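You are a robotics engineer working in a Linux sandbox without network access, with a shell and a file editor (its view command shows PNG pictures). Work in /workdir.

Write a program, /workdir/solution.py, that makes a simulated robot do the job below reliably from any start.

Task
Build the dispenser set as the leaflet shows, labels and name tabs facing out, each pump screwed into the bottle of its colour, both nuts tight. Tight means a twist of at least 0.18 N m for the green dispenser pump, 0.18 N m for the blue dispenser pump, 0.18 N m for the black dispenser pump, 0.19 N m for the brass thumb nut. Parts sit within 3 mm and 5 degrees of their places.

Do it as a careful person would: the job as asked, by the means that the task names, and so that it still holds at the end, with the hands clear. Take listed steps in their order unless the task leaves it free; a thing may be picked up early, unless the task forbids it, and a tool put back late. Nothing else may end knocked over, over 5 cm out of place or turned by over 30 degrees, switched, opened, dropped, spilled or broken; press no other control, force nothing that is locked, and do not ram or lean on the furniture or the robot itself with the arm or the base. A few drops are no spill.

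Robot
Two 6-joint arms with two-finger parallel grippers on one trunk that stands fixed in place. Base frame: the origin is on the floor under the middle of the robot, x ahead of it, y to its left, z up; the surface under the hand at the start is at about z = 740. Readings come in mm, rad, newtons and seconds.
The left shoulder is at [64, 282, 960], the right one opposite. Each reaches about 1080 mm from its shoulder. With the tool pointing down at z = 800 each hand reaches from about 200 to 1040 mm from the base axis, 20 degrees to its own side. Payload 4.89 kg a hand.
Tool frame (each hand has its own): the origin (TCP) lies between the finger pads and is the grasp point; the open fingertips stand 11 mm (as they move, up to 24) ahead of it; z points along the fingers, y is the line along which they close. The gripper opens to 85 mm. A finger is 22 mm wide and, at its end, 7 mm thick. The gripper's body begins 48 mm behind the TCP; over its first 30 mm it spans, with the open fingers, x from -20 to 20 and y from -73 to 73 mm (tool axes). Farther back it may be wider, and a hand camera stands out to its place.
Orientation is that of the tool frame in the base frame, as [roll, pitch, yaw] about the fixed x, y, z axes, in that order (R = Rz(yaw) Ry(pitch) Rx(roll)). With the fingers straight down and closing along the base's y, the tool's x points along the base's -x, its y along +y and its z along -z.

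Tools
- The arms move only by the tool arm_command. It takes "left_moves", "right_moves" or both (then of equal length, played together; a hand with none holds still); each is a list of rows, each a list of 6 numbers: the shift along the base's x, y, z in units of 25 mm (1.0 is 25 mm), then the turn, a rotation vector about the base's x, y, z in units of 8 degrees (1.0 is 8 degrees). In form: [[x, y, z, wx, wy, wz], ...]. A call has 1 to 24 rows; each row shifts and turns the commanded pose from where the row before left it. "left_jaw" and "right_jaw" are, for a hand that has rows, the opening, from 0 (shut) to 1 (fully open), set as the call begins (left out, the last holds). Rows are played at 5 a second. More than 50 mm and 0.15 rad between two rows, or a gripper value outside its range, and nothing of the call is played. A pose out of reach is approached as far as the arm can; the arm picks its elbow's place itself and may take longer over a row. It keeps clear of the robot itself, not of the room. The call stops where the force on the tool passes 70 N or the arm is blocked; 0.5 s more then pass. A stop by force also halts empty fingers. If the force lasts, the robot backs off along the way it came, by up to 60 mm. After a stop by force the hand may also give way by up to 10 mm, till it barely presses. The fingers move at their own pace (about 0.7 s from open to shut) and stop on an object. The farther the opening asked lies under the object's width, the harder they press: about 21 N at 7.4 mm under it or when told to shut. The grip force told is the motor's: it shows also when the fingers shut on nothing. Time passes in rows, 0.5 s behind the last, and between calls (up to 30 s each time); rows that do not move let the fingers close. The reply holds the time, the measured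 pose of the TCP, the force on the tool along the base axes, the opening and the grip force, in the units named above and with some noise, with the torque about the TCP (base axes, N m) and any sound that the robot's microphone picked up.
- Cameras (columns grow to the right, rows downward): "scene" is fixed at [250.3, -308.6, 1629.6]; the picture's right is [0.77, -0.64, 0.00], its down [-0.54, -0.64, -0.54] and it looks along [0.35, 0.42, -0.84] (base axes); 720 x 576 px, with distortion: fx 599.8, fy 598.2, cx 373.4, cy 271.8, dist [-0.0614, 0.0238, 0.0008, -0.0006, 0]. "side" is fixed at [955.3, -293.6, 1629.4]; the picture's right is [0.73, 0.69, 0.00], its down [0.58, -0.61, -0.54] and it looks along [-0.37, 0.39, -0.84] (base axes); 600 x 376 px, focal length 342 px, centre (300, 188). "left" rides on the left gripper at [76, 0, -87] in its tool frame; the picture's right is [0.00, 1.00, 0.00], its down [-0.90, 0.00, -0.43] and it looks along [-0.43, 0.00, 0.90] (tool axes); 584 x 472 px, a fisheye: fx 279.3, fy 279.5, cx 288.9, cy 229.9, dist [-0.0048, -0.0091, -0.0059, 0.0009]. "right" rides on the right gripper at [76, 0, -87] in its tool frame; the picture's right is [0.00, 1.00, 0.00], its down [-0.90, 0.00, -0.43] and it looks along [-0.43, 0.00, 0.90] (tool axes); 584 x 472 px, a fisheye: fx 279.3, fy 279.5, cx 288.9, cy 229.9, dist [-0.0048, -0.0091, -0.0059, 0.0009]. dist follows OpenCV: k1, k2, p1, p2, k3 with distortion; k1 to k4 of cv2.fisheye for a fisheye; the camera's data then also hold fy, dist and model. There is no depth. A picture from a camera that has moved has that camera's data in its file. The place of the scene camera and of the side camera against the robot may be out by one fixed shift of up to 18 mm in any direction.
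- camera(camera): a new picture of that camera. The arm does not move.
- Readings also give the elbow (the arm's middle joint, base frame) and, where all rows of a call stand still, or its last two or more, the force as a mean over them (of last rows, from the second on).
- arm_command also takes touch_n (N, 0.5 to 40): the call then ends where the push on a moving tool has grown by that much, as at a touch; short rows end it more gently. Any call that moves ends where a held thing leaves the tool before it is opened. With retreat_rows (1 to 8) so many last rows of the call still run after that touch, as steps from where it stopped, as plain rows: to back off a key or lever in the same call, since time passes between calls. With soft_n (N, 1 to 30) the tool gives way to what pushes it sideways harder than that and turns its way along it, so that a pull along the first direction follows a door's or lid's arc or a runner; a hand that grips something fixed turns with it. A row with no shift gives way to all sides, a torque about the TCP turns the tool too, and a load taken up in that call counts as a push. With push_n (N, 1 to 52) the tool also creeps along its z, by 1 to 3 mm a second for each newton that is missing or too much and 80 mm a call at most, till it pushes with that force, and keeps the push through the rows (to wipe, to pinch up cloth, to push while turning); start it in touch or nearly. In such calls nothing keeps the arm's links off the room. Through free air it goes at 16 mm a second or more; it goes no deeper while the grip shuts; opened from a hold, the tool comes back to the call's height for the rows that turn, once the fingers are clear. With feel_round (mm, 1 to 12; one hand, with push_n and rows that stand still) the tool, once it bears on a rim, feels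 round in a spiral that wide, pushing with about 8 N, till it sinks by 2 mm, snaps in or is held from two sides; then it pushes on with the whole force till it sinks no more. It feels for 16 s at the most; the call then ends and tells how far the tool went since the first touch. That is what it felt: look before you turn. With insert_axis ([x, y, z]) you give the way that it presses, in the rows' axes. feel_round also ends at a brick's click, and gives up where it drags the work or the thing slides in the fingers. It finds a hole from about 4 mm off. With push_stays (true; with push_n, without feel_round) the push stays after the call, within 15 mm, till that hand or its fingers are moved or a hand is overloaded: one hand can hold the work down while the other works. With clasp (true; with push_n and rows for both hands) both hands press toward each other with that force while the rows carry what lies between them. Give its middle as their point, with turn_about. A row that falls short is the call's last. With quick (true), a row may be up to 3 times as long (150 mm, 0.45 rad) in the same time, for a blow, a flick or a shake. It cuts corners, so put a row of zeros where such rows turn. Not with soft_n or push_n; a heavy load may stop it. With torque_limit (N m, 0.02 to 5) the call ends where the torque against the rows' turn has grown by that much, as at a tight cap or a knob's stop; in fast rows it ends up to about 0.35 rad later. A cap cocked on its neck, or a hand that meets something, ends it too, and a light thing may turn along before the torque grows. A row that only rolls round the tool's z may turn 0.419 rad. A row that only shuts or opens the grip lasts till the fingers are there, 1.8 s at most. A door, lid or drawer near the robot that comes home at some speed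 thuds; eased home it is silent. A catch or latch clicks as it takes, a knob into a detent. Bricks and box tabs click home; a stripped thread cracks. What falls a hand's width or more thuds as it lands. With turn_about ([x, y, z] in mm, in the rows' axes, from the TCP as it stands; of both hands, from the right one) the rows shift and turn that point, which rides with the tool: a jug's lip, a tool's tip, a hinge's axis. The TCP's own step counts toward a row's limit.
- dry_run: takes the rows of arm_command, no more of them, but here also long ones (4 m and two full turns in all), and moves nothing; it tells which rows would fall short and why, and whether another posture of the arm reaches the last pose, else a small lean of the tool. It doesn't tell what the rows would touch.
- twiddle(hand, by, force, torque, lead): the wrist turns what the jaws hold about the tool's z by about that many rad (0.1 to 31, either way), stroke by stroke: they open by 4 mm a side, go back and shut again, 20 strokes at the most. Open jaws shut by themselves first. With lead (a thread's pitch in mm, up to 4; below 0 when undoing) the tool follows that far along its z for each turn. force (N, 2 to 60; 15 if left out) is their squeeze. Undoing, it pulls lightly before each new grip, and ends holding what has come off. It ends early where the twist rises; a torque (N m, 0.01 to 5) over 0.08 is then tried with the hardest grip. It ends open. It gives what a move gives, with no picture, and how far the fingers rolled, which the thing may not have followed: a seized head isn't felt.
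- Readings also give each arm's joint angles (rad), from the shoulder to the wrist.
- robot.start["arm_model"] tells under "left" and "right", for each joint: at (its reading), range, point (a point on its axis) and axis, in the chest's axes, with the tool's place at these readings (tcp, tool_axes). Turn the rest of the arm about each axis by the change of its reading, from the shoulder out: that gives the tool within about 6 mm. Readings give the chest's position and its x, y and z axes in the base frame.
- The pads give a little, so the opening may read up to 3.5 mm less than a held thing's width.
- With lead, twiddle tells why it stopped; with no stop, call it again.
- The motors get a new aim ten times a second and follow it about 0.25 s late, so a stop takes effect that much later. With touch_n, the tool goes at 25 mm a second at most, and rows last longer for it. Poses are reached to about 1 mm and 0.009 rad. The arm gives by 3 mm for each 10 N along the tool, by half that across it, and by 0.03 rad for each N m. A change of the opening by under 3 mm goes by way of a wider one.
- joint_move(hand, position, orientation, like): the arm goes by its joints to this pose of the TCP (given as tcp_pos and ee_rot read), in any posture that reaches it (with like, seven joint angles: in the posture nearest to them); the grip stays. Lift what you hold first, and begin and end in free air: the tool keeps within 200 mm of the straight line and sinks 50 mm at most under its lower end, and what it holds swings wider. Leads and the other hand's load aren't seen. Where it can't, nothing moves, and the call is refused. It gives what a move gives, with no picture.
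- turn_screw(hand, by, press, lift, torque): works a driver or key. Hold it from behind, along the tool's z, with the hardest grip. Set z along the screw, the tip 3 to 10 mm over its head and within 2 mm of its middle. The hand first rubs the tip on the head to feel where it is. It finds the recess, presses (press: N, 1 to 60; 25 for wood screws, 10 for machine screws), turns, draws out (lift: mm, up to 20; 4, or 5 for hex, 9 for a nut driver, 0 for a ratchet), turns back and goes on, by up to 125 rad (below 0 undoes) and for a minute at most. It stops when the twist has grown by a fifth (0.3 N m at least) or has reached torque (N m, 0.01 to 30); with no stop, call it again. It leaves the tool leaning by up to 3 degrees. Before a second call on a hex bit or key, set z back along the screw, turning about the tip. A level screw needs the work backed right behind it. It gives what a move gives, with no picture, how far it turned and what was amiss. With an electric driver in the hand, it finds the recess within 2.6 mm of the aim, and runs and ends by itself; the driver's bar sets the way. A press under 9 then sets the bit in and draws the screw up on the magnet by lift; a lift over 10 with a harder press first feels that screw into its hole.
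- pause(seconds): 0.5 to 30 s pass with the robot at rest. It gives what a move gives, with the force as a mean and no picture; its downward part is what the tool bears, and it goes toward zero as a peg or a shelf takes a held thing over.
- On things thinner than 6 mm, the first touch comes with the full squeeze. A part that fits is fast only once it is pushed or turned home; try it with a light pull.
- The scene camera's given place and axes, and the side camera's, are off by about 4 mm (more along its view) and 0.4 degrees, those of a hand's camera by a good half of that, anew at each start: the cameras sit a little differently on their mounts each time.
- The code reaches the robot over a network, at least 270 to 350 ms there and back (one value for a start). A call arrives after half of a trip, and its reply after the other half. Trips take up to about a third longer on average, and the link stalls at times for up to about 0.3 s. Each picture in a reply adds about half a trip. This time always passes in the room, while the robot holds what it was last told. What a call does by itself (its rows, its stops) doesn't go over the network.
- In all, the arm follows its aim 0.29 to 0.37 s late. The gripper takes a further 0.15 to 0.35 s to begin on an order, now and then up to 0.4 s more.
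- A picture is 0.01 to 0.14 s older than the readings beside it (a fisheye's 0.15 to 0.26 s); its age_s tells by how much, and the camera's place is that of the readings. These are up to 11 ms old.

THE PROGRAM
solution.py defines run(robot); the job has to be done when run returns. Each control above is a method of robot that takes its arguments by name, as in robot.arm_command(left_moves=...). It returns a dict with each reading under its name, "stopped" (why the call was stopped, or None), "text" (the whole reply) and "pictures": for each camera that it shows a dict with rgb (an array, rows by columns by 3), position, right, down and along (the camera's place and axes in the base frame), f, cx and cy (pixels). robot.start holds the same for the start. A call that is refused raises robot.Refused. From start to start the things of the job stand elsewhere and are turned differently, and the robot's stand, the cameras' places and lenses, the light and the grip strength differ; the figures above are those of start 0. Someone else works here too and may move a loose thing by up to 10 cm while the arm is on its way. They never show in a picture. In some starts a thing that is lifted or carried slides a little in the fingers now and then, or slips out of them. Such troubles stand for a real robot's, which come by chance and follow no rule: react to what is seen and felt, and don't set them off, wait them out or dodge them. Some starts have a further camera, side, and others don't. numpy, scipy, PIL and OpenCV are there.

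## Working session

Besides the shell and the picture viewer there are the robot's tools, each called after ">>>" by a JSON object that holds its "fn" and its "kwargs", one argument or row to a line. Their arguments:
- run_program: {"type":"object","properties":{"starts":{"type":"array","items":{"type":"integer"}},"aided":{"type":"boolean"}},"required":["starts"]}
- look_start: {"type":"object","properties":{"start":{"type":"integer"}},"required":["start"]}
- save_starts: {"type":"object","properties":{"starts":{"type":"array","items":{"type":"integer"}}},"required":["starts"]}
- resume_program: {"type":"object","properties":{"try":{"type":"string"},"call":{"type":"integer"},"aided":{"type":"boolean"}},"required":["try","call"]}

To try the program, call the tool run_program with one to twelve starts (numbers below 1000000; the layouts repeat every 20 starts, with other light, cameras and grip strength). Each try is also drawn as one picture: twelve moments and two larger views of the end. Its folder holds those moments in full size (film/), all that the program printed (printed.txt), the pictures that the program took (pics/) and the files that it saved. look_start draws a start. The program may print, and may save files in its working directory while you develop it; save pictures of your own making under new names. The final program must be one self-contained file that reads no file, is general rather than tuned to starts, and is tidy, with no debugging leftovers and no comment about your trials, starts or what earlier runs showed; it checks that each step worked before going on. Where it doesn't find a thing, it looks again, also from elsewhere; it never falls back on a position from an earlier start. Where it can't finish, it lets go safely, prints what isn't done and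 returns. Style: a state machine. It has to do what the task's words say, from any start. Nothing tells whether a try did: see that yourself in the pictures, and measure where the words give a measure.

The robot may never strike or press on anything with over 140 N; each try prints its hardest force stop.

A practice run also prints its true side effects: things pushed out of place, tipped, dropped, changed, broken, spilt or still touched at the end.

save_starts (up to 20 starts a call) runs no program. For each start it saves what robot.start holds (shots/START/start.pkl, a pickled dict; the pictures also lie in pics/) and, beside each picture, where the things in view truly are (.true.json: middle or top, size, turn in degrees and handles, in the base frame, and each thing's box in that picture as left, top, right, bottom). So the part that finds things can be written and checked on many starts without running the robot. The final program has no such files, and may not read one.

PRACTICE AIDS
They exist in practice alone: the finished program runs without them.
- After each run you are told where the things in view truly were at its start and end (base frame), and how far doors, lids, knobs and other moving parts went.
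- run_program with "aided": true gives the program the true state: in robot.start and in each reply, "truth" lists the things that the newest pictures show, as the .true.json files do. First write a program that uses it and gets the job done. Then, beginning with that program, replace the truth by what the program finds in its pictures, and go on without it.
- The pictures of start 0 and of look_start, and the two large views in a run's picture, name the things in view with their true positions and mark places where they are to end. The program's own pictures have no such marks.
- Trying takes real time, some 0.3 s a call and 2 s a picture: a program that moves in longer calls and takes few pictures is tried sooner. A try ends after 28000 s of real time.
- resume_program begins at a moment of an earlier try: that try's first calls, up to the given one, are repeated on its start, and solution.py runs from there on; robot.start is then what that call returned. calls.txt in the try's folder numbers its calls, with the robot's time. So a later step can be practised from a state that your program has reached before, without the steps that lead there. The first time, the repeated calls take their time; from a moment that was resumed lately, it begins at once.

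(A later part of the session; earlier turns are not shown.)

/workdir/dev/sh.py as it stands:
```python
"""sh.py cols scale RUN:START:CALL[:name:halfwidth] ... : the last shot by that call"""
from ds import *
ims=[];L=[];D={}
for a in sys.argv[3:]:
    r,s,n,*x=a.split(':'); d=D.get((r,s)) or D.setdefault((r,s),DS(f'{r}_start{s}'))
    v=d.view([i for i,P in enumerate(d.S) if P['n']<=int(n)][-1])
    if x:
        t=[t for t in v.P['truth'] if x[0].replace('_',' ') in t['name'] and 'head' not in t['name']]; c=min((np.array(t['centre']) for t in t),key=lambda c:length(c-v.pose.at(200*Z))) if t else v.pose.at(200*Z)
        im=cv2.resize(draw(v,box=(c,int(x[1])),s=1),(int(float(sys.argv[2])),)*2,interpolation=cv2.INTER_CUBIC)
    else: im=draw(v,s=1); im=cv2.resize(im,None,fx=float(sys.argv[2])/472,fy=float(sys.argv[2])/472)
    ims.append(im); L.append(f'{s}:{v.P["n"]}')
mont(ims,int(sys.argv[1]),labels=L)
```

>>> {"fn": "run_program", "kwargs": {
  "starts": [701,702,704,709,712,714],
  "aided": true
}}

```text
start 701: the program ran to its end; ended at 1917 s after 825 calls; force stops 0; side effects: none; picture: runs/022_start701/film.png
truly, at the start (base frame, mm): body wash bottle middle [362.0, 115.0, 804.0], turned -117.0 degrees; green name tab middle [501.0, 217.0, 759.0], turned -104.0 degrees; conditioner bottle middle [691.0, 212.0, 804.0], turned -123.0 degrees; blue name tab middle [539.0, 208.0, 759.0], turned -104.0 degrees; lotion bottle middle [514.0, 315.0, 804.0], turned -3.0 degrees; black name tab middle [462.0, 227.0, 759.0], turned -104.0 degrees; locking bar middle [520.0, -2.0, 756.0], turned -82.0 degrees; drip trough middle [433.0, -3.0, 748.0], turned -91.0 degrees; green dispenser pump middle [680.0, -326.0, 811.0], turned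 -89.0 degrees; blue dispenser pump middle [540.0, -328.0, 811.0], turned -89.0 degrees; black dispenser pump middle [610.0, -327.0, 811.0], turned -89.0 degrees; brass thumb nut middle [431.0, -328.0, 747.0], turned -21.0 degrees; brass thumb nut middle [512.0, -229.0, 747.0], turned -96.0 degrees; black dispenser pump head middle [610.0, -332.0, 896.0], slid to -0.0 (shut 0.0, open 11.0); blue dispenser pump head middle [540.0, -333.0, 896.0], slid to -0.0 (shut 0.0, open 11.0); green dispenser pump head middle [680.0, -331.0, 896.0], slid to -0.0 (shut 0.0, open 11.0)
truly, at the end (base frame, mm): body wash bottle middle [685.0, 71.0, 810.0], turned -89.0 degrees; green name tab middle [607.0, 72.0, 776.0], turned -90.0 degrees; conditioner bottle middle [685.0, 0.0, 810.0], turned -90.0 degrees; blue name tab middle [607.0, -1.0, 776.0], turned -90.0 degrees; lotion bottle middle [685.0, -72.0, 810.0], turned -89.0 degrees; black name tab middle [607.0, -73.0, 776.0], turned -90.0 degrees; locking bar middle [684.0, 0.0, 856.0], turned -90.0 degrees; drip trough middle [637.0, 1.0, 774.0], turned 90.0 degrees; green dispenser pump middle [685.0, 71.0, 822.0], turned 86.0 degrees; blue dispenser pump middle [685.0, 0.0, 822.0], turned 86.0 degrees; black dispenser pump middle [685.0, -72.0, 822.0], turned 80.0 degrees; brass thumb nut middle [685.0, -128.0, 871.0], turned -13.0 degrees; brass thumb nut middle [685.0, 128.0, 871.0], turned -61.0 degrees; grid frame middle [465.0, -655.0, 754.0], turned -90.0 degrees; frame rest middle [465.0, -655.0, 746.0], turned -90.0 degrees; card reader middle [445.0, 510.0, 747.0], turned -94.0 degrees
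truly, parts that move: black dispenser pump head slides from 0 (shut) to 11 (open) mm: -0 at the start, -0 to -0 on the way, -0 at the end; blue dispenser pump head slides from 0 (shut) to 11 (open) mm: -0 at the start, -0 to -0 on the way, -0 at the end; green dispenser pump head slides from 0 (shut) to 11 (open) mm: -0 at the start, -0 to -0 on the way, -0 at the end
#277 PLACE: DROP black pump
#419 PLACE: DROP green pump
#521 PLACE: DROP drip trough
#673 PLACE: DROP blue name tab
The dispenser set is built.
calls 825 real 1372 cpu 212

start 702: the program ran to its end; ended at 2822 s after 1172 calls; force stops 0; side effects: none; picture: runs/022_start702/film.png
truly, at the start (base frame, mm): body wash bottle middle [618.0, 308.0, 804.0], turned 120.0 degrees; green name tab middle [543.0, 217.0, 759.0], turned -90.0 degrees; conditioner bottle middle [744.0, 342.0, 804.0], turned -115.0 degrees; blue name tab middle [583.0, 217.0, 759.0], turned -90.0 degrees; lotion bottle middle [736.0, 217.0, 804.0], turned -38.0 degrees; black name tab middle [503.0, 217.0, 759.0], turned -90.0 degrees; locking bar middle [627.0, 0.0, 756.0], turned -88.0 degrees; drip trough middle [534.0, -31.0, 748.0], turned -89.0 degrees; green dispenser pump middle [862.0, -287.0, 811.0], turned -88.0 degrees; blue dispenser pump middle [722.0, -293.0, 811.0], turned -88.0 degrees; black dispenser pump middle [792.0, -290.0, 811.0], turned -88.0 degrees; brass thumb nut middle [616.0, -234.0, 747.0], turned 153.0 degrees; brass thumb nut middle [614.0, -407.0, 747.0], turned 84.0 degrees; blue dispenser pump head middle [722.0, -298.0, 896.0], slid to -0.0 (shut 0.0, open 11.0); black dispenser pump head middle [792.0, -295.0, 896.0], slid to -0.0 (shut 0.0, open 11.0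); green dispenser pump head middle [862.0, -293.0, 896.0], slid to -0.0 (shut 0.0, open 11.0)
truly, at the end (base frame, mm): body wash bottle middle [788.0, 72.0, 810.0], turned -91.0 degrees; green name tab middle [710.0, 73.0, 776.0], turned 89.0 degrees; conditioner bottle middle [665.0, 40.0, 759.0], turned 0.0 degrees; blue name tab middle [709.0, 0.0, 776.0], turned -90.0 degrees; lotion bottle middle [786.0, -73.0, 810.0], turned -90.0 degrees; black name tab middle [708.0, -72.0, 776.0], turned -91.0 degrees; locking bar middle [609.0, 4.0, 756.0], turned -91.0 degrees; drip trough middle [740.0, -1.0, 774.0], turned -91.0 degrees; green dispenser pump middle [788.0, 72.0, 822.0], turned 84.0 degrees; blue dispenser pump middle [722.0, -293.0, 811.0], turned -88.0 degrees; black dispenser pump middle [786.0, -73.0, 822.0], turned 85.0 degrees; brass thumb nut middle [616.0, -234.0, 747.0], turned 153.0 degrees; brass thumb nut middle [614.0, -407.0, 747.0], turned 84.0 degrees; grid frame middle [565.0, -655.0, 754.0], turned -90.0 degrees; card reader middle [545.0, 510.0, 747.0], turned -94.0 degrees; frame rest middle [565.0, -655.0, 746.0], turned -90.0 degrees
truly, parts that move: blue dispenser pump head slides from 0 (shut) to 11 (open) mm: -0 at the start, -0 to -0 on the way, -0 at the end; black dispenser pump head slides from 0 (shut) to 11 (open) mm: -0 at the start, -0 to -0 on the way, -0 at the end; green dispenser pump head slides from 0 (shut) to 11 (open) mm: -0 at the start, -0 to -0 on the way, -0 at the end
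#127 PLACE: DROP blue bottle
#186 PICK: the fingers met something over the blue bottle
#207 PICK: the fingers met something over the blue bottle
#231 PICK: the fingers met something over the blue bottle
#270 PICK: the fingers met something over the blue bottle
#291 PICK: the fingers met something over the blue bottle
#330 PICK: the fingers met something over the blue bottle
SKIP blue bottle
#357 PLACE: DROP green bottle
#468 PICK: the locking bar is not where it was
#488 PICK: the fingers met something over the locking bar
#508 PICK: the fingers met something over the locking bar
#525 DRAG: the locking bar is not where it was
#543 PICK: the fingers met something over the locking bar
#563 PICK: the fingers met something over the locking bar
#580 DRAG: the locking bar is not where it was
SKIP locking bar
#616 PLACE: DROP green pump
#752 PLACE: the right arm was stopped in row 9 (right hand): the held thing left the tool
#871 PLACE: DROP blue name tab
#947 PLACE: DROP green name tab
#1083 CHECK: the green name tab does not sit in its place
#1103 PICK: the fingers met something over the green name tab
#1129 PICK: the fingers did not close on the green name tab
#1153 PICK: the fingers did not close on the green name tab
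#1167 DRAG: no hand can take the green name tab
SKIP green name tab
The dispenser set is built.
calls 1172 real 1875 cpu 314

start 704: the program ran to its end; ended at 1527 s after 659 calls; force stops 0; side effects: none; picture: runs/022_start704/film.png
truly, at the start (base frame, mm): body wash bottle middle [666.0, 340.0, 804.0], turned 13.0 degrees; green name tab middle [547.0, 351.0, 759.0], turned -76.0 degrees; conditioner bottle middle [753.0, 424.0, 804.0], turned -57.0 degrees; blue name tab middle [585.0, 361.0, 759.0], turned -76.0 degrees; lotion bottle middle [420.0, 447.0, 804.0], turned -22.0 degrees; black name tab middle [508.0, 341.0, 759.0], turned -76.0 degrees; locking bar middle [515.0, 91.0, 756.0], turned -82.0 degrees; drip trough middle [413.0, 132.0, 748.0], turned -95.0 degrees; green dispenser pump middle [652.0, -158.0, 811.0], turned -92.0 degrees; blue dispenser pump middle [512.0, -152.0, 811.0], turned -92.0 degrees; black dispenser pump middle [582.0, -155.0, 811.0], turned -92.0 degrees; brass thumb nut middle [424.0, -52.0, 747.0], turned 116.0 degrees; brass thumb nut middle [395.0, -112.0, 747.0], turned 2.0 degrees; black dispenser pump head middle [582.0, -160.0, 896.0], slid to -0.0 (shut 0.0, open 11.0); blue dispenser pump head middle [512.0, -157.0, 896.0], slid to -0.0 (shut 0.0, open 11.0); green dispenser pump head middle [652.0, -163.0, 896.0], slid to -0.0 (shut 0.0, open 11.0)
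truly, at the end (base frame, mm): body wash bottle middle [685.0, 173.0, 810.0], turned -90.0 degrees; green name tab middle [607.0, 172.0, 776.0], turned -89.0 degrees; conditioner bottle middle [685.0, 100.0, 810.0], turned -90.0 degrees; blue name tab middle [607.0, 100.0, 776.0], turned -90.0 degrees; lotion bottle middle [686.0, 27.0, 810.0], turned -91.0 degrees; black name tab middle [607.0, 28.0, 776.0], turned -90.0 degrees; locking bar middle [684.0, 99.0, 856.0], turned -90.0 degrees; drip trough middle [637.0, 100.0, 774.0], turned -90.0 degrees; green dispenser pump middle [685.0, 173.0, 822.0], turned 86.0 degrees; blue dispenser pump middle [685.0, 100.0, 822.0], turned 86.0 degrees; black dispenser pump middle [686.0, 27.0, 822.0], turned 80.0 degrees; brass thumb nut middle [685.0, 228.0, 871.0], turned 147.0 degrees; brass thumb nut middle [685.0, -28.0, 871.0], turned -3.0 degrees; card reader middle [445.0, 610.0, 747.0], turned -94.0 degrees; grid frame middle [465.0, -555.0, 754.0], turned -90.0 degrees; frame rest middle [465.0, -555.0, 746.0], turned -90.0 degrees
truly, parts that move: black dispenser pump head slides from 0 (shut) to 11 (open) mm: -0 at the start, -0 to -0 on the way, -0 at the end; blue dispenser pump head slides from 0 (shut) to 11 (open) mm: -0 at the start, -0 to -0 on the way, -0 at the end; green dispenser pump head slides from 0 (shut) to 11 (open) mm: -0 at the start, -0 to -0 on the way, -0 at the end
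#287 PLACE: DROP black pump
#537 PLACE: DROP green name tab
The dispenser set is built.
calls 659 real 1097 cpu 151

start 709: the program ran to its end; ended at 1957 s after 881 calls; force stops 0; side effects: none; picture: runs/022_start709/film.png
truly, at the start (base frame, mm): body wash bottle middle [661.0, 370.0, 804.0], turned -1.0 degrees; green name tab middle [395.0, 252.0, 759.0], turned -95.0 degrees; conditioner bottle middle [534.0, 359.0, 804.0], turned -172.0 degrees; blue name tab middle [435.0, 248.0, 759.0], turned -95.0 degrees; lotion bottle middle [622.0, 275.0, 804.0], turned 107.0 degrees; black name tab middle [355.0, 256.0, 759.0], turned -95.0 degrees; locking bar middle [465.0, 44.0, 756.0], turned -88.0 degrees; drip trough middle [360.0, 40.0, 748.0], turned -88.0 degrees; green dispenser pump middle [619.0, -228.0, 811.0], turned -87.0 degrees; blue dispenser pump middle [479.0, -236.0, 811.0], turned -87.0 degrees; black dispenser pump middle [549.0, -232.0, 811.0], turned -87.0 degrees; brass thumb nut middle [566.0, -132.0, 747.0], turned 177.0 degrees; brass thumb nut middle [463.0, -147.0, 747.0], turned 78.0 degrees; green dispenser pump head middle [619.0, -234.0, 896.0], slid to -0.0 (shut 0.0, open 11.0); black dispenser pump head middle [549.0, -237.0, 896.0], slid to -0.0 (shut 0.0, open 11.0); blue dispenser pump head middle [480.0, -241.0, 896.0], slid to -0.0 (shut 0.0, open 11.0)
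truly, at the end (base frame, mm): body wash bottle middle [635.0, 120.0, 810.0], turned -90.0 degrees; green name tab middle [556.0, 121.0, 776.0], turned -90.0 degrees; conditioner bottle middle [635.0, 48.0, 810.0], turned -90.0 degrees; blue name tab middle [557.0, 48.0, 776.0], turned -90.0 degrees; lotion bottle middle [636.0, -23.0, 810.0], turned -90.0 degrees; black name tab middle [558.0, -23.0, 776.0], turned -90.0 degrees; locking bar middle [634.0, 49.0, 856.0], turned -90.0 degrees; drip trough middle [588.0, 48.0, 774.0], turned -90.0 degrees; green dispenser pump middle [635.0, 120.0, 822.0], turned 86.0 degrees; blue dispenser pump middle [635.0, 48.0, 822.0], turned 86.0 degrees; black dispenser pump middle [636.0, -23.0, 822.0], turned 86.0 degrees; brass thumb nut middle [634.0, 177.0, 871.0], turned -122.0 degrees; brass thumb nut middle [635.0, -79.0, 871.0], turned 82.0 degrees; grid frame middle [415.0, -605.0, 754.0], turned -90.0 degrees; card reader middle [395.0, 560.0, 747.0], turned -94.0 degrees; frame rest middle [415.0, -605.0, 746.0], turned -90.0 degrees
truly, parts that move: green dispenser pump head slides from 0 (shut) to 11 (open) mm: -0 at the start, -0 to -0 on the way, -0 at the end; black dispenser pump head slides from 0 (shut) to 11 (open) mm: -0 at the start, -0 to -0 on the way, -0 at the end; blue dispenser pump head slides from 0 (shut) to 11 (open) mm: -0 at the start, -0 to -0 on the way, -0 at the end
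#166 PLACE: DROP green bottle
#379 PLACE: DROP blue pump
#483 PLACE: DROP green pump
#612 PLACE: DROP drip trough
#726 PLACE: the drip trough does not go in
The dispenser set is built.
calls 881 real 1454 cpu 226

start 712: the program ran to its end; ended at 2300 s after 1003 calls; force stops 0; side effects: none; picture: runs/022_start712/film.png
truly, at the start (base frame, mm): body wash bottle middle [812.0, 179.0, 804.0], turned 113.0 degrees; green name tab middle [656.0, 161.0, 759.0], turned -97.0 degrees; conditioner bottle middle [828.0, 265.0, 804.0], turned -172.0 degrees; blue name tab middle [696.0, 157.0, 759.0], turned -97.0 degrees; lotion bottle middle [600.0, 289.0, 804.0], turned -99.0 degrees; black name tab middle [616.0, 166.0, 759.0], turned -97.0 degrees; locking bar middle [659.0, -116.0, 756.0], turned -88.0 degrees; drip trough middle [566.0, -36.0, 748.0], turned -95.0 degrees; green dispenser pump middle [842.0, -329.0, 811.0], turned -91.0 degrees; blue dispenser pump middle [702.0, -326.0, 811.0], turned -91.0 degrees; black dispenser pump middle [772.0, -328.0, 811.0], turned -91.0 degrees; brass thumb nut middle [569.0, -193.0, 747.0], turned 52.0 degrees; brass thumb nut middle [755.0, -242.0, 747.0], turned -161.0 degrees; blue dispenser pump head middle [702.0, -332.0, 896.0], slid to -0.0 (shut 0.0, open 11.0); tab block middle [656.0, 161.0, 747.0], turned -97.0 degrees; black dispenser pump head middle [772.0, -333.0, 896.0], slid to -0.0 (shut 0.0, open 11.0)
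truly, at the end (base frame, mm): body wash bottle middle [836.0, 21.0, 810.0], turned -88.0 degrees; green name tab middle [757.0, 22.0, 776.0], turned -89.0 degrees; conditioner bottle middle [835.0, -50.0, 810.0], turned -90.0 degrees; blue name tab middle [757.0, -50.0, 776.0], turned -90.0 degrees; lotion bottle middle [836.0, -121.0, 810.0], turned -92.0 degrees; black name tab middle [757.0, -122.0, 776.0], turned -91.0 degrees; locking bar middle [836.0, -50.0, 856.0], turned -90.0 degrees; drip trough middle [787.0, -51.0, 774.0], turned -90.0 degrees; green dispenser pump middle [836.0, 21.0, 822.0], turned 86.0 degrees; blue dispenser pump middle [835.0, -50.0, 822.0], turned 87.0 degrees; black dispenser pump middle [836.0, -121.0, 822.0], turned 76.0 degrees; brass thumb nut middle [835.0, -178.0, 871.0], turned 33.0 degrees; brass thumb nut middle [835.0, 78.0, 871.0], turned -81.0 degrees; grid frame middle [615.0, -705.0, 754.0], turned -90.0 degrees; card reader middle [595.0, 460.0, 747.0], turned -94.0 degrees; switch module middle [640.0, -530.0, 757.0], turned -87.0 degrees
truly, parts that move: blue dispenser pump head slides from 0 (shut) to 11 (open) mm: -0 at the start, -0 to -0 on the way, -0 at the end; black dispenser pump head slides from 0 (shut) to 11 (open) mm: -0 at the start, -0 to -0 on the way, -0 at the end; green dispenser pump head slides from 0 (shut) to 11 (open) mm: -0 at the start, -0 to -0 on the way, -0 at the end
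#170 PLACE: DROP green bottle
#294 PLACE: DROP locking bar
#390 PICK: the right nut is not where it was
#445 PLACE: DROP black pump
#489 PICK: no hand can take the black pump
#595 PLACE: DROP blue pump
#696 PLACE: DROP green pump
#817 PLACE: DROP drip trough
The dispenser set is built.
calls 1003 real 1664 cpu 308

start 714: the program ran to its end; ended at 4028 s after 1726 calls; force stops 0; side effects: none; picture: runs/022_start714/film.png
truly, at the start (base frame, mm): body wash bottle middle [723.0, 188.0, 804.0], turned -1.0 degrees; green name tab middle [464.0, 79.0, 759.0], turned -94.0 degrees; conditioner bottle middle [606.0, 221.0, 804.0], turned 111.0 degrees; blue name tab middle [504.0, 77.0, 759.0], turned -94.0 degrees; lotion bottle middle [681.0, 96.0, 804.0], turned -2.0 degrees; black name tab middle [424.0, 82.0, 759.0], turned -94.0 degrees; locking bar middle [473.0, -151.0, 756.0], turned -91.0 degrees; drip trough middle [371.0, -102.0, 748.0], turned -99.0 degrees; green dispenser pump middle [661.0, -380.0, 811.0], turned -90.0 degrees; blue dispenser pump middle [521.0, -379.0, 811.0], turned -90.0 degrees; black dispenser pump middle [591.0, -379.0, 811.0], turned -90.0 degrees; brass thumb nut middle [348.0, -433.0, 747.0], turned 93.0 degrees; brass thumb nut middle [526.0, -507.0, 747.0], turned -162.0 degrees; blue dispenser pump head middle [521.0, -384.0, 896.0], slid to -0.0 (shut 0.0, open 11.0); black dispenser pump head middle [591.0, -385.0, 896.0], slid to -0.0 (shut 0.0, open 11.0); green dispenser pump head middle [661.0, -385.0, 896.0], slid to -0.0 (shut 0.0, open 11.0)
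truly, at the end (base frame, mm): body wash bottle middle [635.0, -28.0, 810.0], turned -90.0 degrees; green name tab middle [556.0, -27.0, 776.0], turned -90.0 degrees; conditioner bottle middle [634.0, -101.0, 810.0], turned -90.0 degrees; blue name tab middle [556.0, -99.0, 776.0], turned -91.0 degrees; lotion bottle middle [634.0, -172.0, 810.0], turned -90.0 degrees; black name tab middle [478.0, -109.0, 742.0], turned -88.0 degrees; locking bar middle [591.0, -101.0, 774.0], turned -90.0 degrees; drip trough middle [399.0, -100.0, 748.0], turned 92.0 degrees; green dispenser pump middle [635.0, -28.0, 822.0], turned 86.0 degrees; blue dispenser pump middle [634.0, -101.0, 822.0], turned 86.0 degrees; black dispenser pump middle [624.0, -256.0, 754.0], turned 96.0 degrees; brass thumb nut middle [348.0, -433.0, 747.0], turned 93.0 degrees; brass thumb nut middle [526.0, -507.0, 747.0], turned -162.0 degrees; switch module middle [440.0, -580.0, 757.0], turned -87.0 degrees; lock cover middle [410.0, 710.0, 754.0], turned -89.0 degrees; thumb turn middle [505.0, 590.0, 754.0], turned -82.0 degrees
truly, parts that move: blue dispenser pump head slides from 0 (shut) to 11 (open) mm: -0 at the start, -0 to -0 on the way, -0 at the end; black dispenser pump head slides from 0 (shut) to 11 (open) mm: -0 at the start, -0 to -0 on the way, -0 at the end; green dispenser pump head slides from 0 (shut) to 11 (open) mm: -0 at the start, -0 to -0 on the way, -0 at the end
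#85 PLACE: DROP black bottle
#199 PLACE: DROP blue bottle
#312 PLACE: DROP locking bar
#353 DRAG: the locking bar is not where it was
#370 DRAG: the locking bar is not where it was
#387 DRAG: the locking bar is not where it was
#404 DRAG: the locking bar is not where it was
SKIP locking bar
#419 PLACE: DROP black pump
#474 PICK: the fingers met something over the black pump
#494 PICK: the fingers met something over the black pump
#514 PICK: the fingers met something over the black pump
#556 PICK: the right arm was stopped in row 8 (right hand): the held thing left the tool
#589 DRAG: no hand can take the black pump
SKIP black pump
#649 PLACE: DROP green pump
#751 PLACE: DROP drip trough
#907 PLACE: the drip trough does not go in
#1027 PLACE: the drip trough does not go in
#1149 PLACE: the drip trough does not go in
#1244 PLACE: the drip trough does not go in
SKIP drip trough
#1286 PLACE: DROP black name tab
#1345 PICK: the fingers did not close on the black name tab
#1370 PICK: the fingers did not close on the black name tab
#1393 PICK: the fingers did not close on the black name tab
#1430 PICK: the fingers met something over the black name tab
#1449 PICK: the fingers met something over the black name tab
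#1490 PICK: the left arm was stopped in row 2 (left hand): the held thing left the tool
SKIP black name tab
#1515 PLACE: DROP blue name tab
#1660 PLACE: DROP green name tab
The dispenser set is built.
calls 1726 real 2755 cpu 478
```

```bash
cd /workdir; export OMP_NUM_THREADS=1; dev/rng 022 702 150 335 170 | grep -E "measure|STOP|push_n|STATE (DRAG|PICK)" | sed -E 's/ n [0-9]+//; s/\{touch_n: [0-9]\} //; s/,insert_axis.*\}//' | cut -c1-130; python3 dev/sh.py 3 400 022:702:194 022:702:197 022:702:200 022:714:343 022:714:346 022:714:349
```

```text
#160 measure q 0.97 0.98 blue bottle [668.2,103.9,762.1] 0.6 t90.0 | TRUE ([669,40,732] 0.0 t0,90)
#160 STATE DRAG blue bottle 374.7 348 57
#164 r 9 [663.4,52.8,810.1] [-0.52] w 0.2 g22 F [-1.2,-0.4,0.6] STOP9 
#165 r 7 {push_n: 4 [646,63.2,806.4] [-0.52] w 0.2 g26 F [-0.4,-0.1,-0.3] 
#177 measure q 0.96 0.98 blue bottle [665.3,104.2,761.4] 1.9 t90.0 | TRUE ([668,40,731] 2.0 t0,90)
#177 STATE PICK blue bottle 424.5 377 62
#186 l 10 [651.1,-34.3,790.8] [-1.236] w 30.2 g0 F [0.1,0.2,-0.2] STOP9 
#199 measure q 0.94 0.95 blue bottle [666.7,104.4,760.4] 2.0 t90.1 | TRUE ([669,40,730] 2.0 t0,90)
#199 STATE PICK blue bottle 484.4 410 69
#207 r 11 [655.6,-34.7,790.6] [1.899] w 30.1 g0 F [0.1,0.8,0] STOP9 
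#220 measure q 0.92 0.94 blue bottle [670.2,104.5,761.6] -0.8 t90.0 | TRUE ([670,41,731] -1.0 t0,90)
#220 STATE PICK blue bottle 544.3 443 77
#231 l 11 [654,-33.8,790.1] [-1.314] w 29.9 g0 F [0.2,0.1,0.6] STOP10 
#244 measure q 0.96 0.98 blue bottle [671.1,104.9,761.7] 0.2 t91.2 | TRUE ([670,41,730] 0.0 t0,90)
#244 STATE PICK blue bottle 609.0 479 84
#244 STATE DRAG blue bottle 609.0 479 84
#248 r 9 [667.4,96.6,807.5] [-0.525] w 0.0 g24 F [0.8,0.2,1] STOP9 
#249 r 7 {push_n: 4 [650.6,106.2,805] [-0.525] w 0.0 g24 F [-0.4,-0.7,0.3] 
#261 measure q 0.90 0.93 blue bottle [664.7,106.1,761] 0.0 t90.0 | TRUE ([666,42,732] 0.0 t0,90)
#261 STATE PICK blue bottle 660.2 507 91
#270 l 11 [668.1,-31,792.2] [-1.614] w 30.1 g0 F [-0.4,-0.5,1.7] STOP10 
#283 measure q 0.92 0.96 blue bottle [665.3,105.8,759.3] -0.2 t89.6 | TRUE ([666,42,732] 0.0 t0,90)
#283 STATE PICK blue bottle 722.4 542 100
#291 r 11 [669.6,-29.2,792.2] [1.533] w 30.4 g0 F [-0.4,1.2,2.1] STOP10 
#305 measure q 0.91 0.95 blue bottle [664.2,106,760.8] 0.3 t90.0 | TRUE ([666,42,732] 0.0 t0,90)
#305 STATE PICK blue bottle 784.2 577 108
#305 STATE DRAG blue bottle 784.2 577 108
#310 l 10 [662.8,55.7,805.9] [-1.047] w 0.1 g21 F [-0.3,0.2,-0.1] STOP10 
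#311 l 7 {push_n: 4 [652.6,72.6,802.8] [-1.047] w 0.1 g25 F [-0.1,-1,1.5] 
#323 measure q 0.96 0.99 blue bottle [662.6,107.4,759.5] 2.4 t90.7 | TRUE ([665,43,733] 2.0 t0,90)
#323 STATE PICK blue bottle 834.0 605 114
#330 r 10 [656.8,-29.9,785.9] [-1.292] w 30.4 g0 F [1.4,1.3,0.3] STOP9 
```

View /workdir/v/a.png

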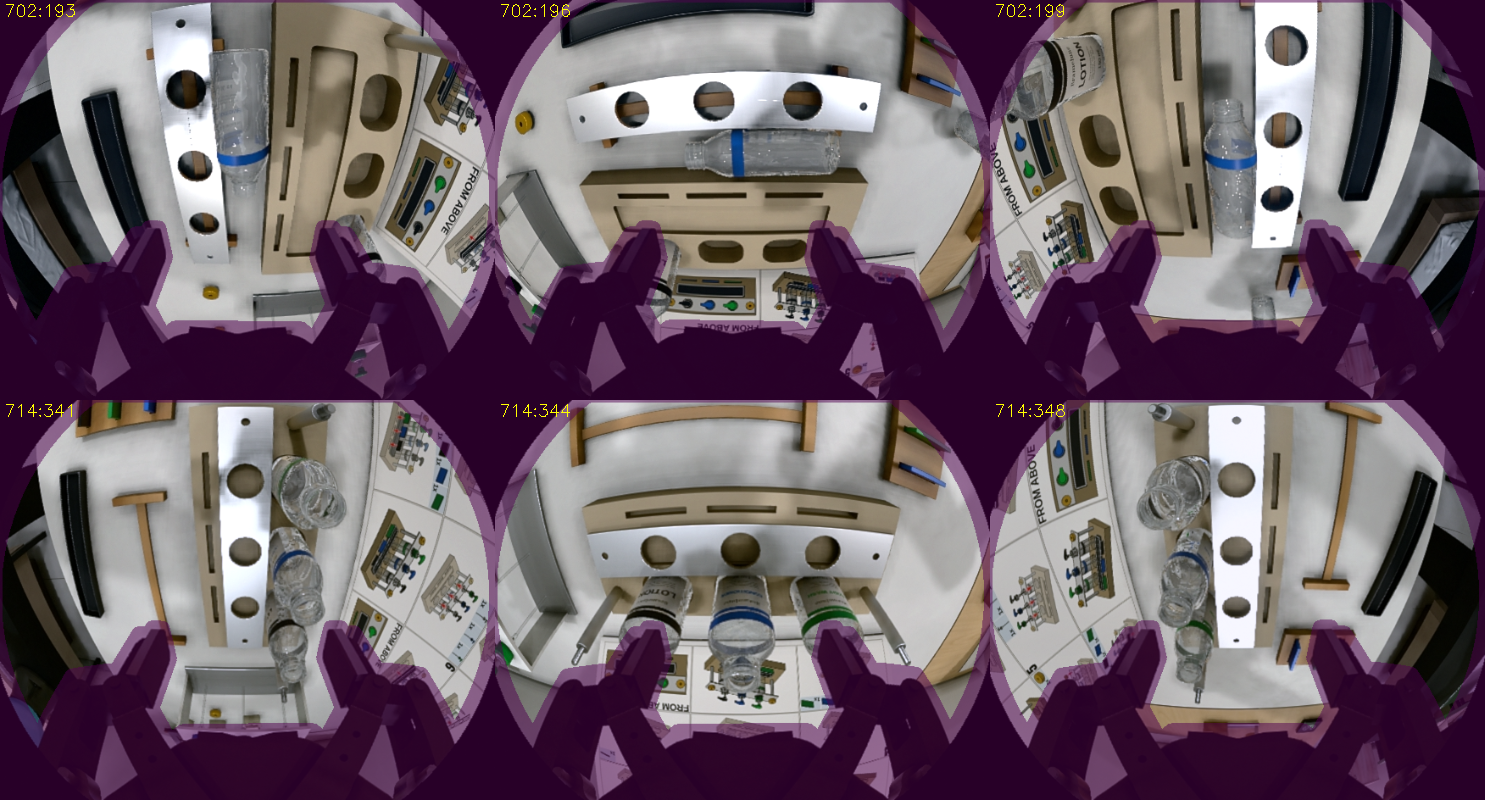

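```bash
cd /workdir; ls; wc src/*.py; cat src/60_bench.py
```

```text
dev
pics
runs
shots
sol_018.py
solution.py
src
src_v1
src_v2
src_v3
start0
tt.py
v
   240   1117   9112 src/10_geometry.py
   311   1927  16460 src/20_vision.py
    93    500   3759 src/30_shapes.py
   330   2312  16243 src/40_parts.py
   184   1078   8956 src/50_arm.py
   321   2401  19183 src/60_bench.py
   116    836   6415 src/70_finding.py
   654   3197  29867 src/80_job.py
  2249  13368 109995 total
# --------------------------------------------------------------------------
# The bench: what stands where, and how a hand gets past it
# --------------------------------------------------------------------------

# way_in: from the grasp to where the hand comes down, if it has to go the rest along its fingers.
Transfer = namedtuple("Transfer", "arm grasp source target cost way_in")
Drag = namedtuple("Drag", "arm tool shift")

LETTING_GO = 6
ARMS_APART = 40
YAWS = (-90, -135, -45, 180, 0, 135, 45, 90)

# In the base's frame: the table, the base, its posts, the wall, and the neighbours' things on both sides.
TABLE = Solid(2000, 2000, (-100, 0))
PLINTH = (Solid((-92, -65), 146, (0, BASE_TOP)), Solid((-65, -29), 146, (0, 26)), Solid((-29, 32), 146, (0, BASE_TOP)),
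          Solid((-65, -29), (-146, -111), (0, BASE_TOP)), Solid((-65, -29), (111, 146), (0, BASE_TOP)))
FIXTURES = (TABLE, *PLINTH,
            *(Solid(radius, radius, (0, top), radius, level(0, y, 0))
              for y in (-POST_Y, POST_Y) for radius, top in ((6, 114), (3, 130))),
            Solid((300, 500), 2000, 2000),
            Solid((-150, 300), (480, 2000), (0, 110)), Solid((-250, 300), (-2000, -490), (0, 40)))
WORK_AREA = ((-350, 170), (-500, 460))
WELL_ON_THE_TABLE = Solid((-270, 60), (-420, 380), 1000)

# Sideways shifts by which a way may leave its start, and from which it may come to its end.
DEPARTURES = (-70 * X, -140 * X, -210 * X, 110 * Y, -110 * Y)
ARRIVALS = (-70 * X, -140 * X, 110 * Y, -110 * Y, 110 * (Y - X), 110 * (-Y - X))


def quarter_turns(pose):
    """How often a part has to be tipped to get on its feet."""
    return int((pose.tilt + 70) // 90)


def stairs(arm, track, raised, toll, most):
    """A level track, stepping over what is in its way, and its toll. None if it is blocked or too dear."""
    last, total = raised(track[0]) or track[0], 0.0
    way = [last]
    for a, b in zip(track, track[1:]):
        for pose in arm.line(a, b, 75):
            pose = raised(pose.at_height(max(last.p[2] - 40, a.p[2])))
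            if not pose or total > most:
                return None
            if -1 < last.p[2] - pose.p[2] < 30:
                pose = pose.at_height(last.p[2])
            else:
                way += [min(last, pose, key=lambda end: end.p[2]).at_height(end.p[2]) for end in (last, pose)]
            last, total = pose, total + toll(pose) * length(last.step_to(pose))
        way.append(b.at_height(last.p[2]))
    return (way, total) if total < most else None


class Bench:
    def __init__(self, base, arms):
        self.base, self.arms = base, arms
        self.table = base.p[2]
        self.parts = leaflet_parts(base)
        self.fixtures = [solid.moved(base) for solid in FIXTURES]
        self.strays = []

    def move_base(self, base):
        """The base has slid, and with it the goals and all that sits in them. Gives that motion."""
        motion, self.base = base @ self.base.inv(), base
        self.fixtures = [solid.moved(base) for solid in FIXTURES]
        for part in self.parts:
            part.goal = motion @ part.goal
            if part.seated:
                part.pose = motion @ part.pose
        return motion

    def partner(self, part, kind):
        return next(other for other in self.parts if isinstance(other, kind) and other.colour == part.colour)

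    def leaflets(self):
        """Where leaflets may lean behind the base: not where a part has been seen, nor before one."""
        frame = self.base @ Pose([82, 0, 0], turn(30 * Y))
        places = [self.base.inv().at(part.stored_at.p) for part in self.parts if part.stored_at]
        gaps, front = [y for x, y, _ in places if x > 85], -4
        for points in ((frame.inv() @ part.pose).at(part.skin) for part in self.parts if part.taken and part.pose):
            if points[:, 0].max() < 45:
                front = max(front, points[:, 0].max())
            else:
                gaps.append(points[:, 1].mean())
        cuts = [-900] + [y + side for y in sorted(gaps) for side in (-85, 85)] + [900]
        spans = (span for span in zip(cuts[::2], cuts[1::2]) if span[0] < span[1])
        return [Solid((front, 150), span, (0, 320), 0, frame) for span in spans]

    def solids(self, *without, in_its_turn=False):
        """All that is in the way but for some parts, now or when the turn of the first of them has come."""
        solids = self.fixtures + self.leaflets() + self.strays
        built = self.parts[:self.parts.index(without[0])] if in_its_turn else ()
        for part in self.parts:
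            pose = part.goal if part in built and not part.seated else part.pose
            if part.stored_at:
                solids += [solid.moved(part.stored_at) for solid in part.stand]
            if pose and part not in without:
                solids += [solid.moved(pose) for solid in part.solids]
        return solids

    def decoys(self, part):
        """The solids of the other parts that are of this one's colour all over."""
        return [solid.moved(other.pose) for other in self.parts for solid in other.solids
                if other.pose and other is not part and other.colour == part.colour and not isinstance(other, Bottle)]

    def room(self, arm, tool, hand, solids, enough):
        """How far an arm, with these balls for its hand, keeps off the solids and the other arm."""
        other = self.arms[arm is self.arms[0]]
        limbs, hand = arm.limbs(tool), np.c_[tool.at(hand[:, :3]), hand[:, 3]]
        own = np.vstack([limbs, balls(hand[::20, :3], 20)])
        foreign = np.vstack([other.limbs(other.parking), balls([other.parking.at(-80 * Z)], 125)])
        apart = (length(own[:, None, :3] - foreign[:, :3]) - own[:, 3:] - foreign[:, 3]).min()
        return min(apart - ARMS_APART, clearance(hand, solids, enough), clearance(limbs[11:], solids, enough))

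    def can_descend(self, arm, tool, opening, rise, solids):
        """Whether the hand can come down to a pose from that far above it."""
        poses = (backed_off(tool, z) for z in np.linspace(0, rise, int(rise / 15) + 2))
        return (arm.reaches(tool) and arm.reaches(backed_off(tool, rise))
                and all(self.room(arm, pose, hand_balls(opening), solids, 1.0) >= 0 for pose in poses))

    def hazard(self, point, solids):
        """How bad it would be to lose a load at a point: it is best carried low, over the open table."""
        local = self.base.inv().at(point)
        free = max(clearance(balls([[*point[:2], self.table + BASE_TOP]], 0), solids, 30), 0)
        return (local[2] + 20) * (3 - free / 15 + np.clip(WELL_ON_THE_TABLE.distance(local) / 10, 0, 20))

    def route(self, arm, target, hand, solids, lowest, toll=lambda pose: 0):
        """Poses to move through to a target, on the clear way whose poses cost the least toll."""
        start = arm.aim.at_height(max(arm.aim.p[2], lowest))
        end = target.at_height(start.p[2])
        firsts, lasts = ([pose, *filter(arm.reaches, map(pose.shifted, shifts))]
                         for pose, shifts in ((start, DEPARTURES), (end, ARRIVALS)))

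        def raised(pose, wanted):
            """The pose, as much higher as it needs to keep off things. Near the way's ends less room will do."""
            for height in np.arange(pose.p[2], max(pose.p[2], self.table + 380) + 1, 20):
                pose = pose.at_height(height)
                ends = (tool.at_height(max(tool.p[2], height)) for tool in (start, target))
                needed = min(wanted, *(0.3 * length(pose.step_to(tool)) for tool in ends))
                if self.room(arm, arm.within_reach(pose), hand, solids, wanted) >= needed:
                    return pose
            return None

        for wanted in (14.0, 7.0, 2.0):
            best, least, lift = None, np.inf, functools.partial(raised, wanted=wanted)
            for first, last in itertools.product(firsts, lasts):
                if least > 0:
                    best, least = stairs(arm, [start, first, last, end], lift, toll, least) or (best, least)
            if best:
                return best + [target]
        raise Setback(f"the {arm.side} hand has no clear way")

    def lookout(self, arm, point, distance, bearing, slant, screens):
        """A free pose from which a point is seen about as asked, past the screens, and how much was conceded."""
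        solids, choices = self.solids(), []
        headings = (bearing, 0.75 * bearing, 0.5 * bearing, bearing + 35, bearing - 35)
        slants = (slant, slant + 12, slant - 15, slant + 25)
        for (i, bearing), (j, slant), k in itertools.product(enumerate(headings), enumerate(slants), range(3)):
            tool = viewpoint(point, distance + 40 * k, bearing, slant)
            line = balls(np.linspace(point, tool.at(CAMERA), 30)[3:], 9)
            choices.append((6 * i + 3 * j + k + 35 * (clearance(line, screens, 0) < 0), tool))
        for conceded, tool in sorted(choices, key=lambda choice: choice[0]):
            if arm.reaches(tool) and self.room(arm, tool, hand_balls(85), solids, 15) >= 15:
                return tool, conceded
        return None, 70

    @staticmethod
    def spun(arm, part, pose, grasp):
        """A pose in all the spins in which the arm reaches that grasp, after their strain; the easiest first."""
        poses = [pose @ level(0, 0, 0, spin) for spin in part.spins]
        ways = [(arm.strain(pose @ grasp.pose), pose) for pose in poses]
        return sorted((way for way in ways if way[0] < np.inf), key=lambda way: way[0])

    @staticmethod
    def way_out(part, pose, solids):
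        """The least shift along its tube after which a fallen pump can be lifted straight up."""
        if isinstance(part, Pump) and pose.tilt > 3:
            points, lifts = pose.at(part.skin[::2]), np.outer(np.arange(20, 130, 5), Z)
            untouched = [solid for solid in solids if solid.distance(points).min() > -3]
            for draw in sorted(range(-120 * (pose.tilt > 80), 141, 20), key=abs):
                shift = np.maximum(draw * pose.R[:, 2], [-np.inf, -np.inf, 0.15 * abs(draw)])
                drawn, lifted = (balls((points + way[:, None]).reshape(-1, 3), 0)
                                 for way in (np.linspace(0, shift, 8), shift + lifts))
                if clearance(lifted, solids, 3) >= 3 and clearance(drawn, untouched, 0) > -4:
                    return shift
        return np.zeros(3)

    def reachable(self, part, pose, grasps):
        """For each grasp and arm, the takes of a part from a pose that are within reach. They have no target yet."""
        for grasp, arm in itertools.product(grasps, self.arms):
            yield [Transfer(arm, grasp, source, None, grasp.cost + strain + 20 * part.failures(source @ grasp.pose),
                            np.zeros(3)) for strain, source in self.spun(arm, part, pose, grasp)]

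    def takes(self, part, pose, grasps, solids):
        """The takes in which the hand comes down on a part from above."""
        around, way_out = solids + [solid.moved(pose) for solid in part.solids], self.way_out(part, pose, solids)
        for takes in self.reachable(part, pose, grasps):
            for take in takes:
                tool = take.source @ take.grasp.pose
                if (self.can_descend(take.arm, tool, take.grasp.opening, part.lift + 40, around)
                        and all(self.can_put(take.arm, part, tool.shifted(share * way_out), take.grasp.width, solids)
                                for share in (1, 0.5) if way_out.any())):
                    yield take
                    break

    def tight_takes(self, part, solids):
        """The takes in which the hand goes into a tight spot along its fingers, brushing past things if need be."""
        around = solids + [solid.moved(part.pose) for solid in part.solids]
        for take in itertools.chain(*self.reachable(part, part.pose, part.grasps + part.rescues_at(part.pose))):
            tool, hand = take.source @ take.grasp.pose, hand_balls(take.grasp.opening)
            way_in = -50 * tool.R[:, 2]
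            gaps = (self.room(take.arm, tool.shifted(share * way_in), hand, around, 1) for share in (0, 0.2, 0.4, 0.7))
            gaps = list(itertools.takewhile(lambda gap: gap > -3.5, gaps))
            if len(gaps) == 4 and self.can_descend(take.arm, tool.shifted(way_in), take.grasp.opening, 90, around):
                yield take._replace(cost=take.cost - 30 * min(gaps), way_in=way_in)

    def can_put(self, arm, part, tool, width, solids):
        return self.can_descend(arm, tool.shifted(2.5 * Z), width + LETTING_GO, max(part.lift + 7, 55), solids)

    def transfer(self, part, takes, target, solids):
        """The easiest way to bring a part to a target with one of these takes, or None."""
        ways = [take._replace(target=end, cost=take.cost + strain)
                for take in takes for strain, end in self.spun(take.arm, part, target, take.grasp)]
        return next((way for way in sorted(ways, key=lambda way: way.cost)
                     if self.can_put(way.arm, part, way.target @ way.grasp.pose, way.grasp.width, solids)), None)

    def delivery(self, part, pose):
        """The way to take an upright part, in its turn, straight to the set, or None."""
        solids = self.solids(part, in_its_turn=True)
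        takes = self.takes(part, pose, part.grasps, solids) if pose.tilt < 3 else ()
        return self.transfer(part, takes, part.set_on, solids)

    def free_spots(self, part, attitudes, step):
        """Poses of a part on the open table, with its axes in any of these attitudes; from the middle outwards."""
        solids = self.solids(part)[1:]
        for point, axes in itertools.product(disc(-200 * X, 400, step), attitudes):
            spot = Pose(point, axes) @ Pose(-part.skin.mean(0) * Z)
            spot = self.base @ spot.shifted(-part.bottom(spot) * Z)
            points = spot.at(part.skin[::3])
            on_the_table = -270 < point[0] < 0 and self.base.inv().at(points)[:, 0].min() > -300
            if on_the_table and clearance(balls(points, 0), solids, 22) >= 22:
                yield spot

    def spare_spots(self, part, quarters):
        """Poses in which a part can be set down for a while, tipped over by so many quarter turns."""
        if part.stored_at and not quarters and not self.strays and isinstance(part, (Bar, Pump)):
            step = 20 if isinstance(part, Pump) else 180
            yield from (part.stored_at.turned(yaw * Z) for yaw in sorted(range(-180, 180, step), key=abs))
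        yaws = YAWS[:8 if quarters == 1 else max(8 // len(part.spins), 1)]
        tips = (90, -90) if quarters == 1 and len(part.spins) == 1 else [90 * quarters]
        if quarters or not isinstance(part, Pump):
            attitudes = [turn(yaw * Z) @ turn(tip * X) for yaw in yaws for tip in tips]
            yield from self.free_spots(part, attitudes, 45 if quarters else 30)

    def stopover(self, part, takes, most):
        """The way, with one of these takes, to a spare spot from which the part gets on: to the set, or by
        at most so many quarter turns to its feet. None if there is none."""
        for quarters in range(most + 1) if takes else ():
            ways = self.transfers(part, takes, self.spare_spots(part, quarters))
            for way in itertools.islice(ways, 10 if quarters else 40):
                beside = (way.target.turned(3 * side * Z, way.target.at(part.middle)).shifted(3 * side * (X + Y))
                          for side in (-1, 1))
                if all(self.detour(part, pose, quarters - 1) if quarters else self.delivery(part, pose)
                       for pose in beside):
                    return way
        return None

    def transfers(self, part, takes, spots):
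        """The ways, with one of these takes, to the first of the spots."""
        solids = self.solids(part)
        return filter(None, (self.transfer(part, takes, spot, solids) for spot in itertools.islice(spots, 96)))

    def into_the_open(self, part, pose, takes):
        """The way, with one of these takes, to a stopover, or else to put the part on a free spot as it lies."""
        spots = self.free_spots(part, [turn((yaw + 90) * Z) @ pose.R for yaw in YAWS], 45)
        return self.stopover(part, takes, max(quarter_turns(pose), 1)) or next(self.transfers(part, takes, spots), None)

    def detour(self, part, pose, most=None):
        """The way to take a part from a pose to a stopover, or None."""
        most = quarter_turns(pose) if most is None else most
        solids = self.solids(part)
        return (self.stopover(part, list(self.takes(part, pose, part.grasps, solids)), most)
                or self.stopover(part, list(self.takes(part, pose, part.rescues_at(pose), solids)), most))

    def extraction(self, part):
        """The way to draw a part out of a tight spot, or None."""
        return self.into_the_open(part, part.pose, list(self.tight_takes(part, self.solids(part))))

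    def drags(self, part):
        """The ways to drag a lying part under shut fingers to where it can be taken, the shortest first."""
        solids, points = self.solids(part), part.pose.at(part.skin)
        back = points[points[:, 2] > points[:, 2].max() - 2]
        for distance, bearing in itertools.product((20, 40, 70, 120, 180, 260), range(0, 360, 30)):
            way = turn(bearing * Z) @ self.base.R[:, 0]
            track = np.linspace(distance * way, 0, distance // 6)
            end, swept = part.pose.shifted(0.8 * track[0]), balls((points[::3] + track[:, None]).reshape(-1, 3), 0)
            if self.base.inv().at(end.at(part.core))[0] < -250 or clearance(swept, solids, 0) < -6:
                continue
            spots = back.mean(0) + np.outer((0, 0.7), ((back - back.mean(0)) @ way).max() * way)
            tools = [pinch(spot, -abs(lean) / 5, heading(way) + yaw, lean, 0, 0).pose
                     for lean in (0, 12, -12, 25, -25) for spot in spots for yaw in range(0, 360, 90)]
            drag = next((Drag(arm, tool, track[0]) for tool in tools for arm in self.arms
                         if all(self.can_descend(arm, tool.shifted(step), 0, 75, solids) for step in track)), None)
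            if drag and any(self.takes(part, end, part.grasps + part.rescues_at(end), solids)):
                yield drag

    def would_be_hemmed_in(self, part):
        """Whether a part has to be moved aside before the parts ahead of it go in."""
        return bool(part.pose and not part.seated
                    and not any(self.takes(part, part.pose, part.grasps, self.solids(part, in_its_turn=True)))
                    and self.detour(part, part.pose))

    def mark_hindrance(self, part):
        """See whether a loose part that can be moved aside keeps the hands from this one."""
        for other in self.parts:
            if other is not part and other.pose and not other.seated and length(other.pose.p - part.pose.p) < 200:
                takes = self.takes(part, part.pose, part.grasps + part.rescues_at(part.pose), self.solids(part, other))
                if any(takes) and self.detour(other, other.pose):
                    other.in_the_way = True
                    return
```

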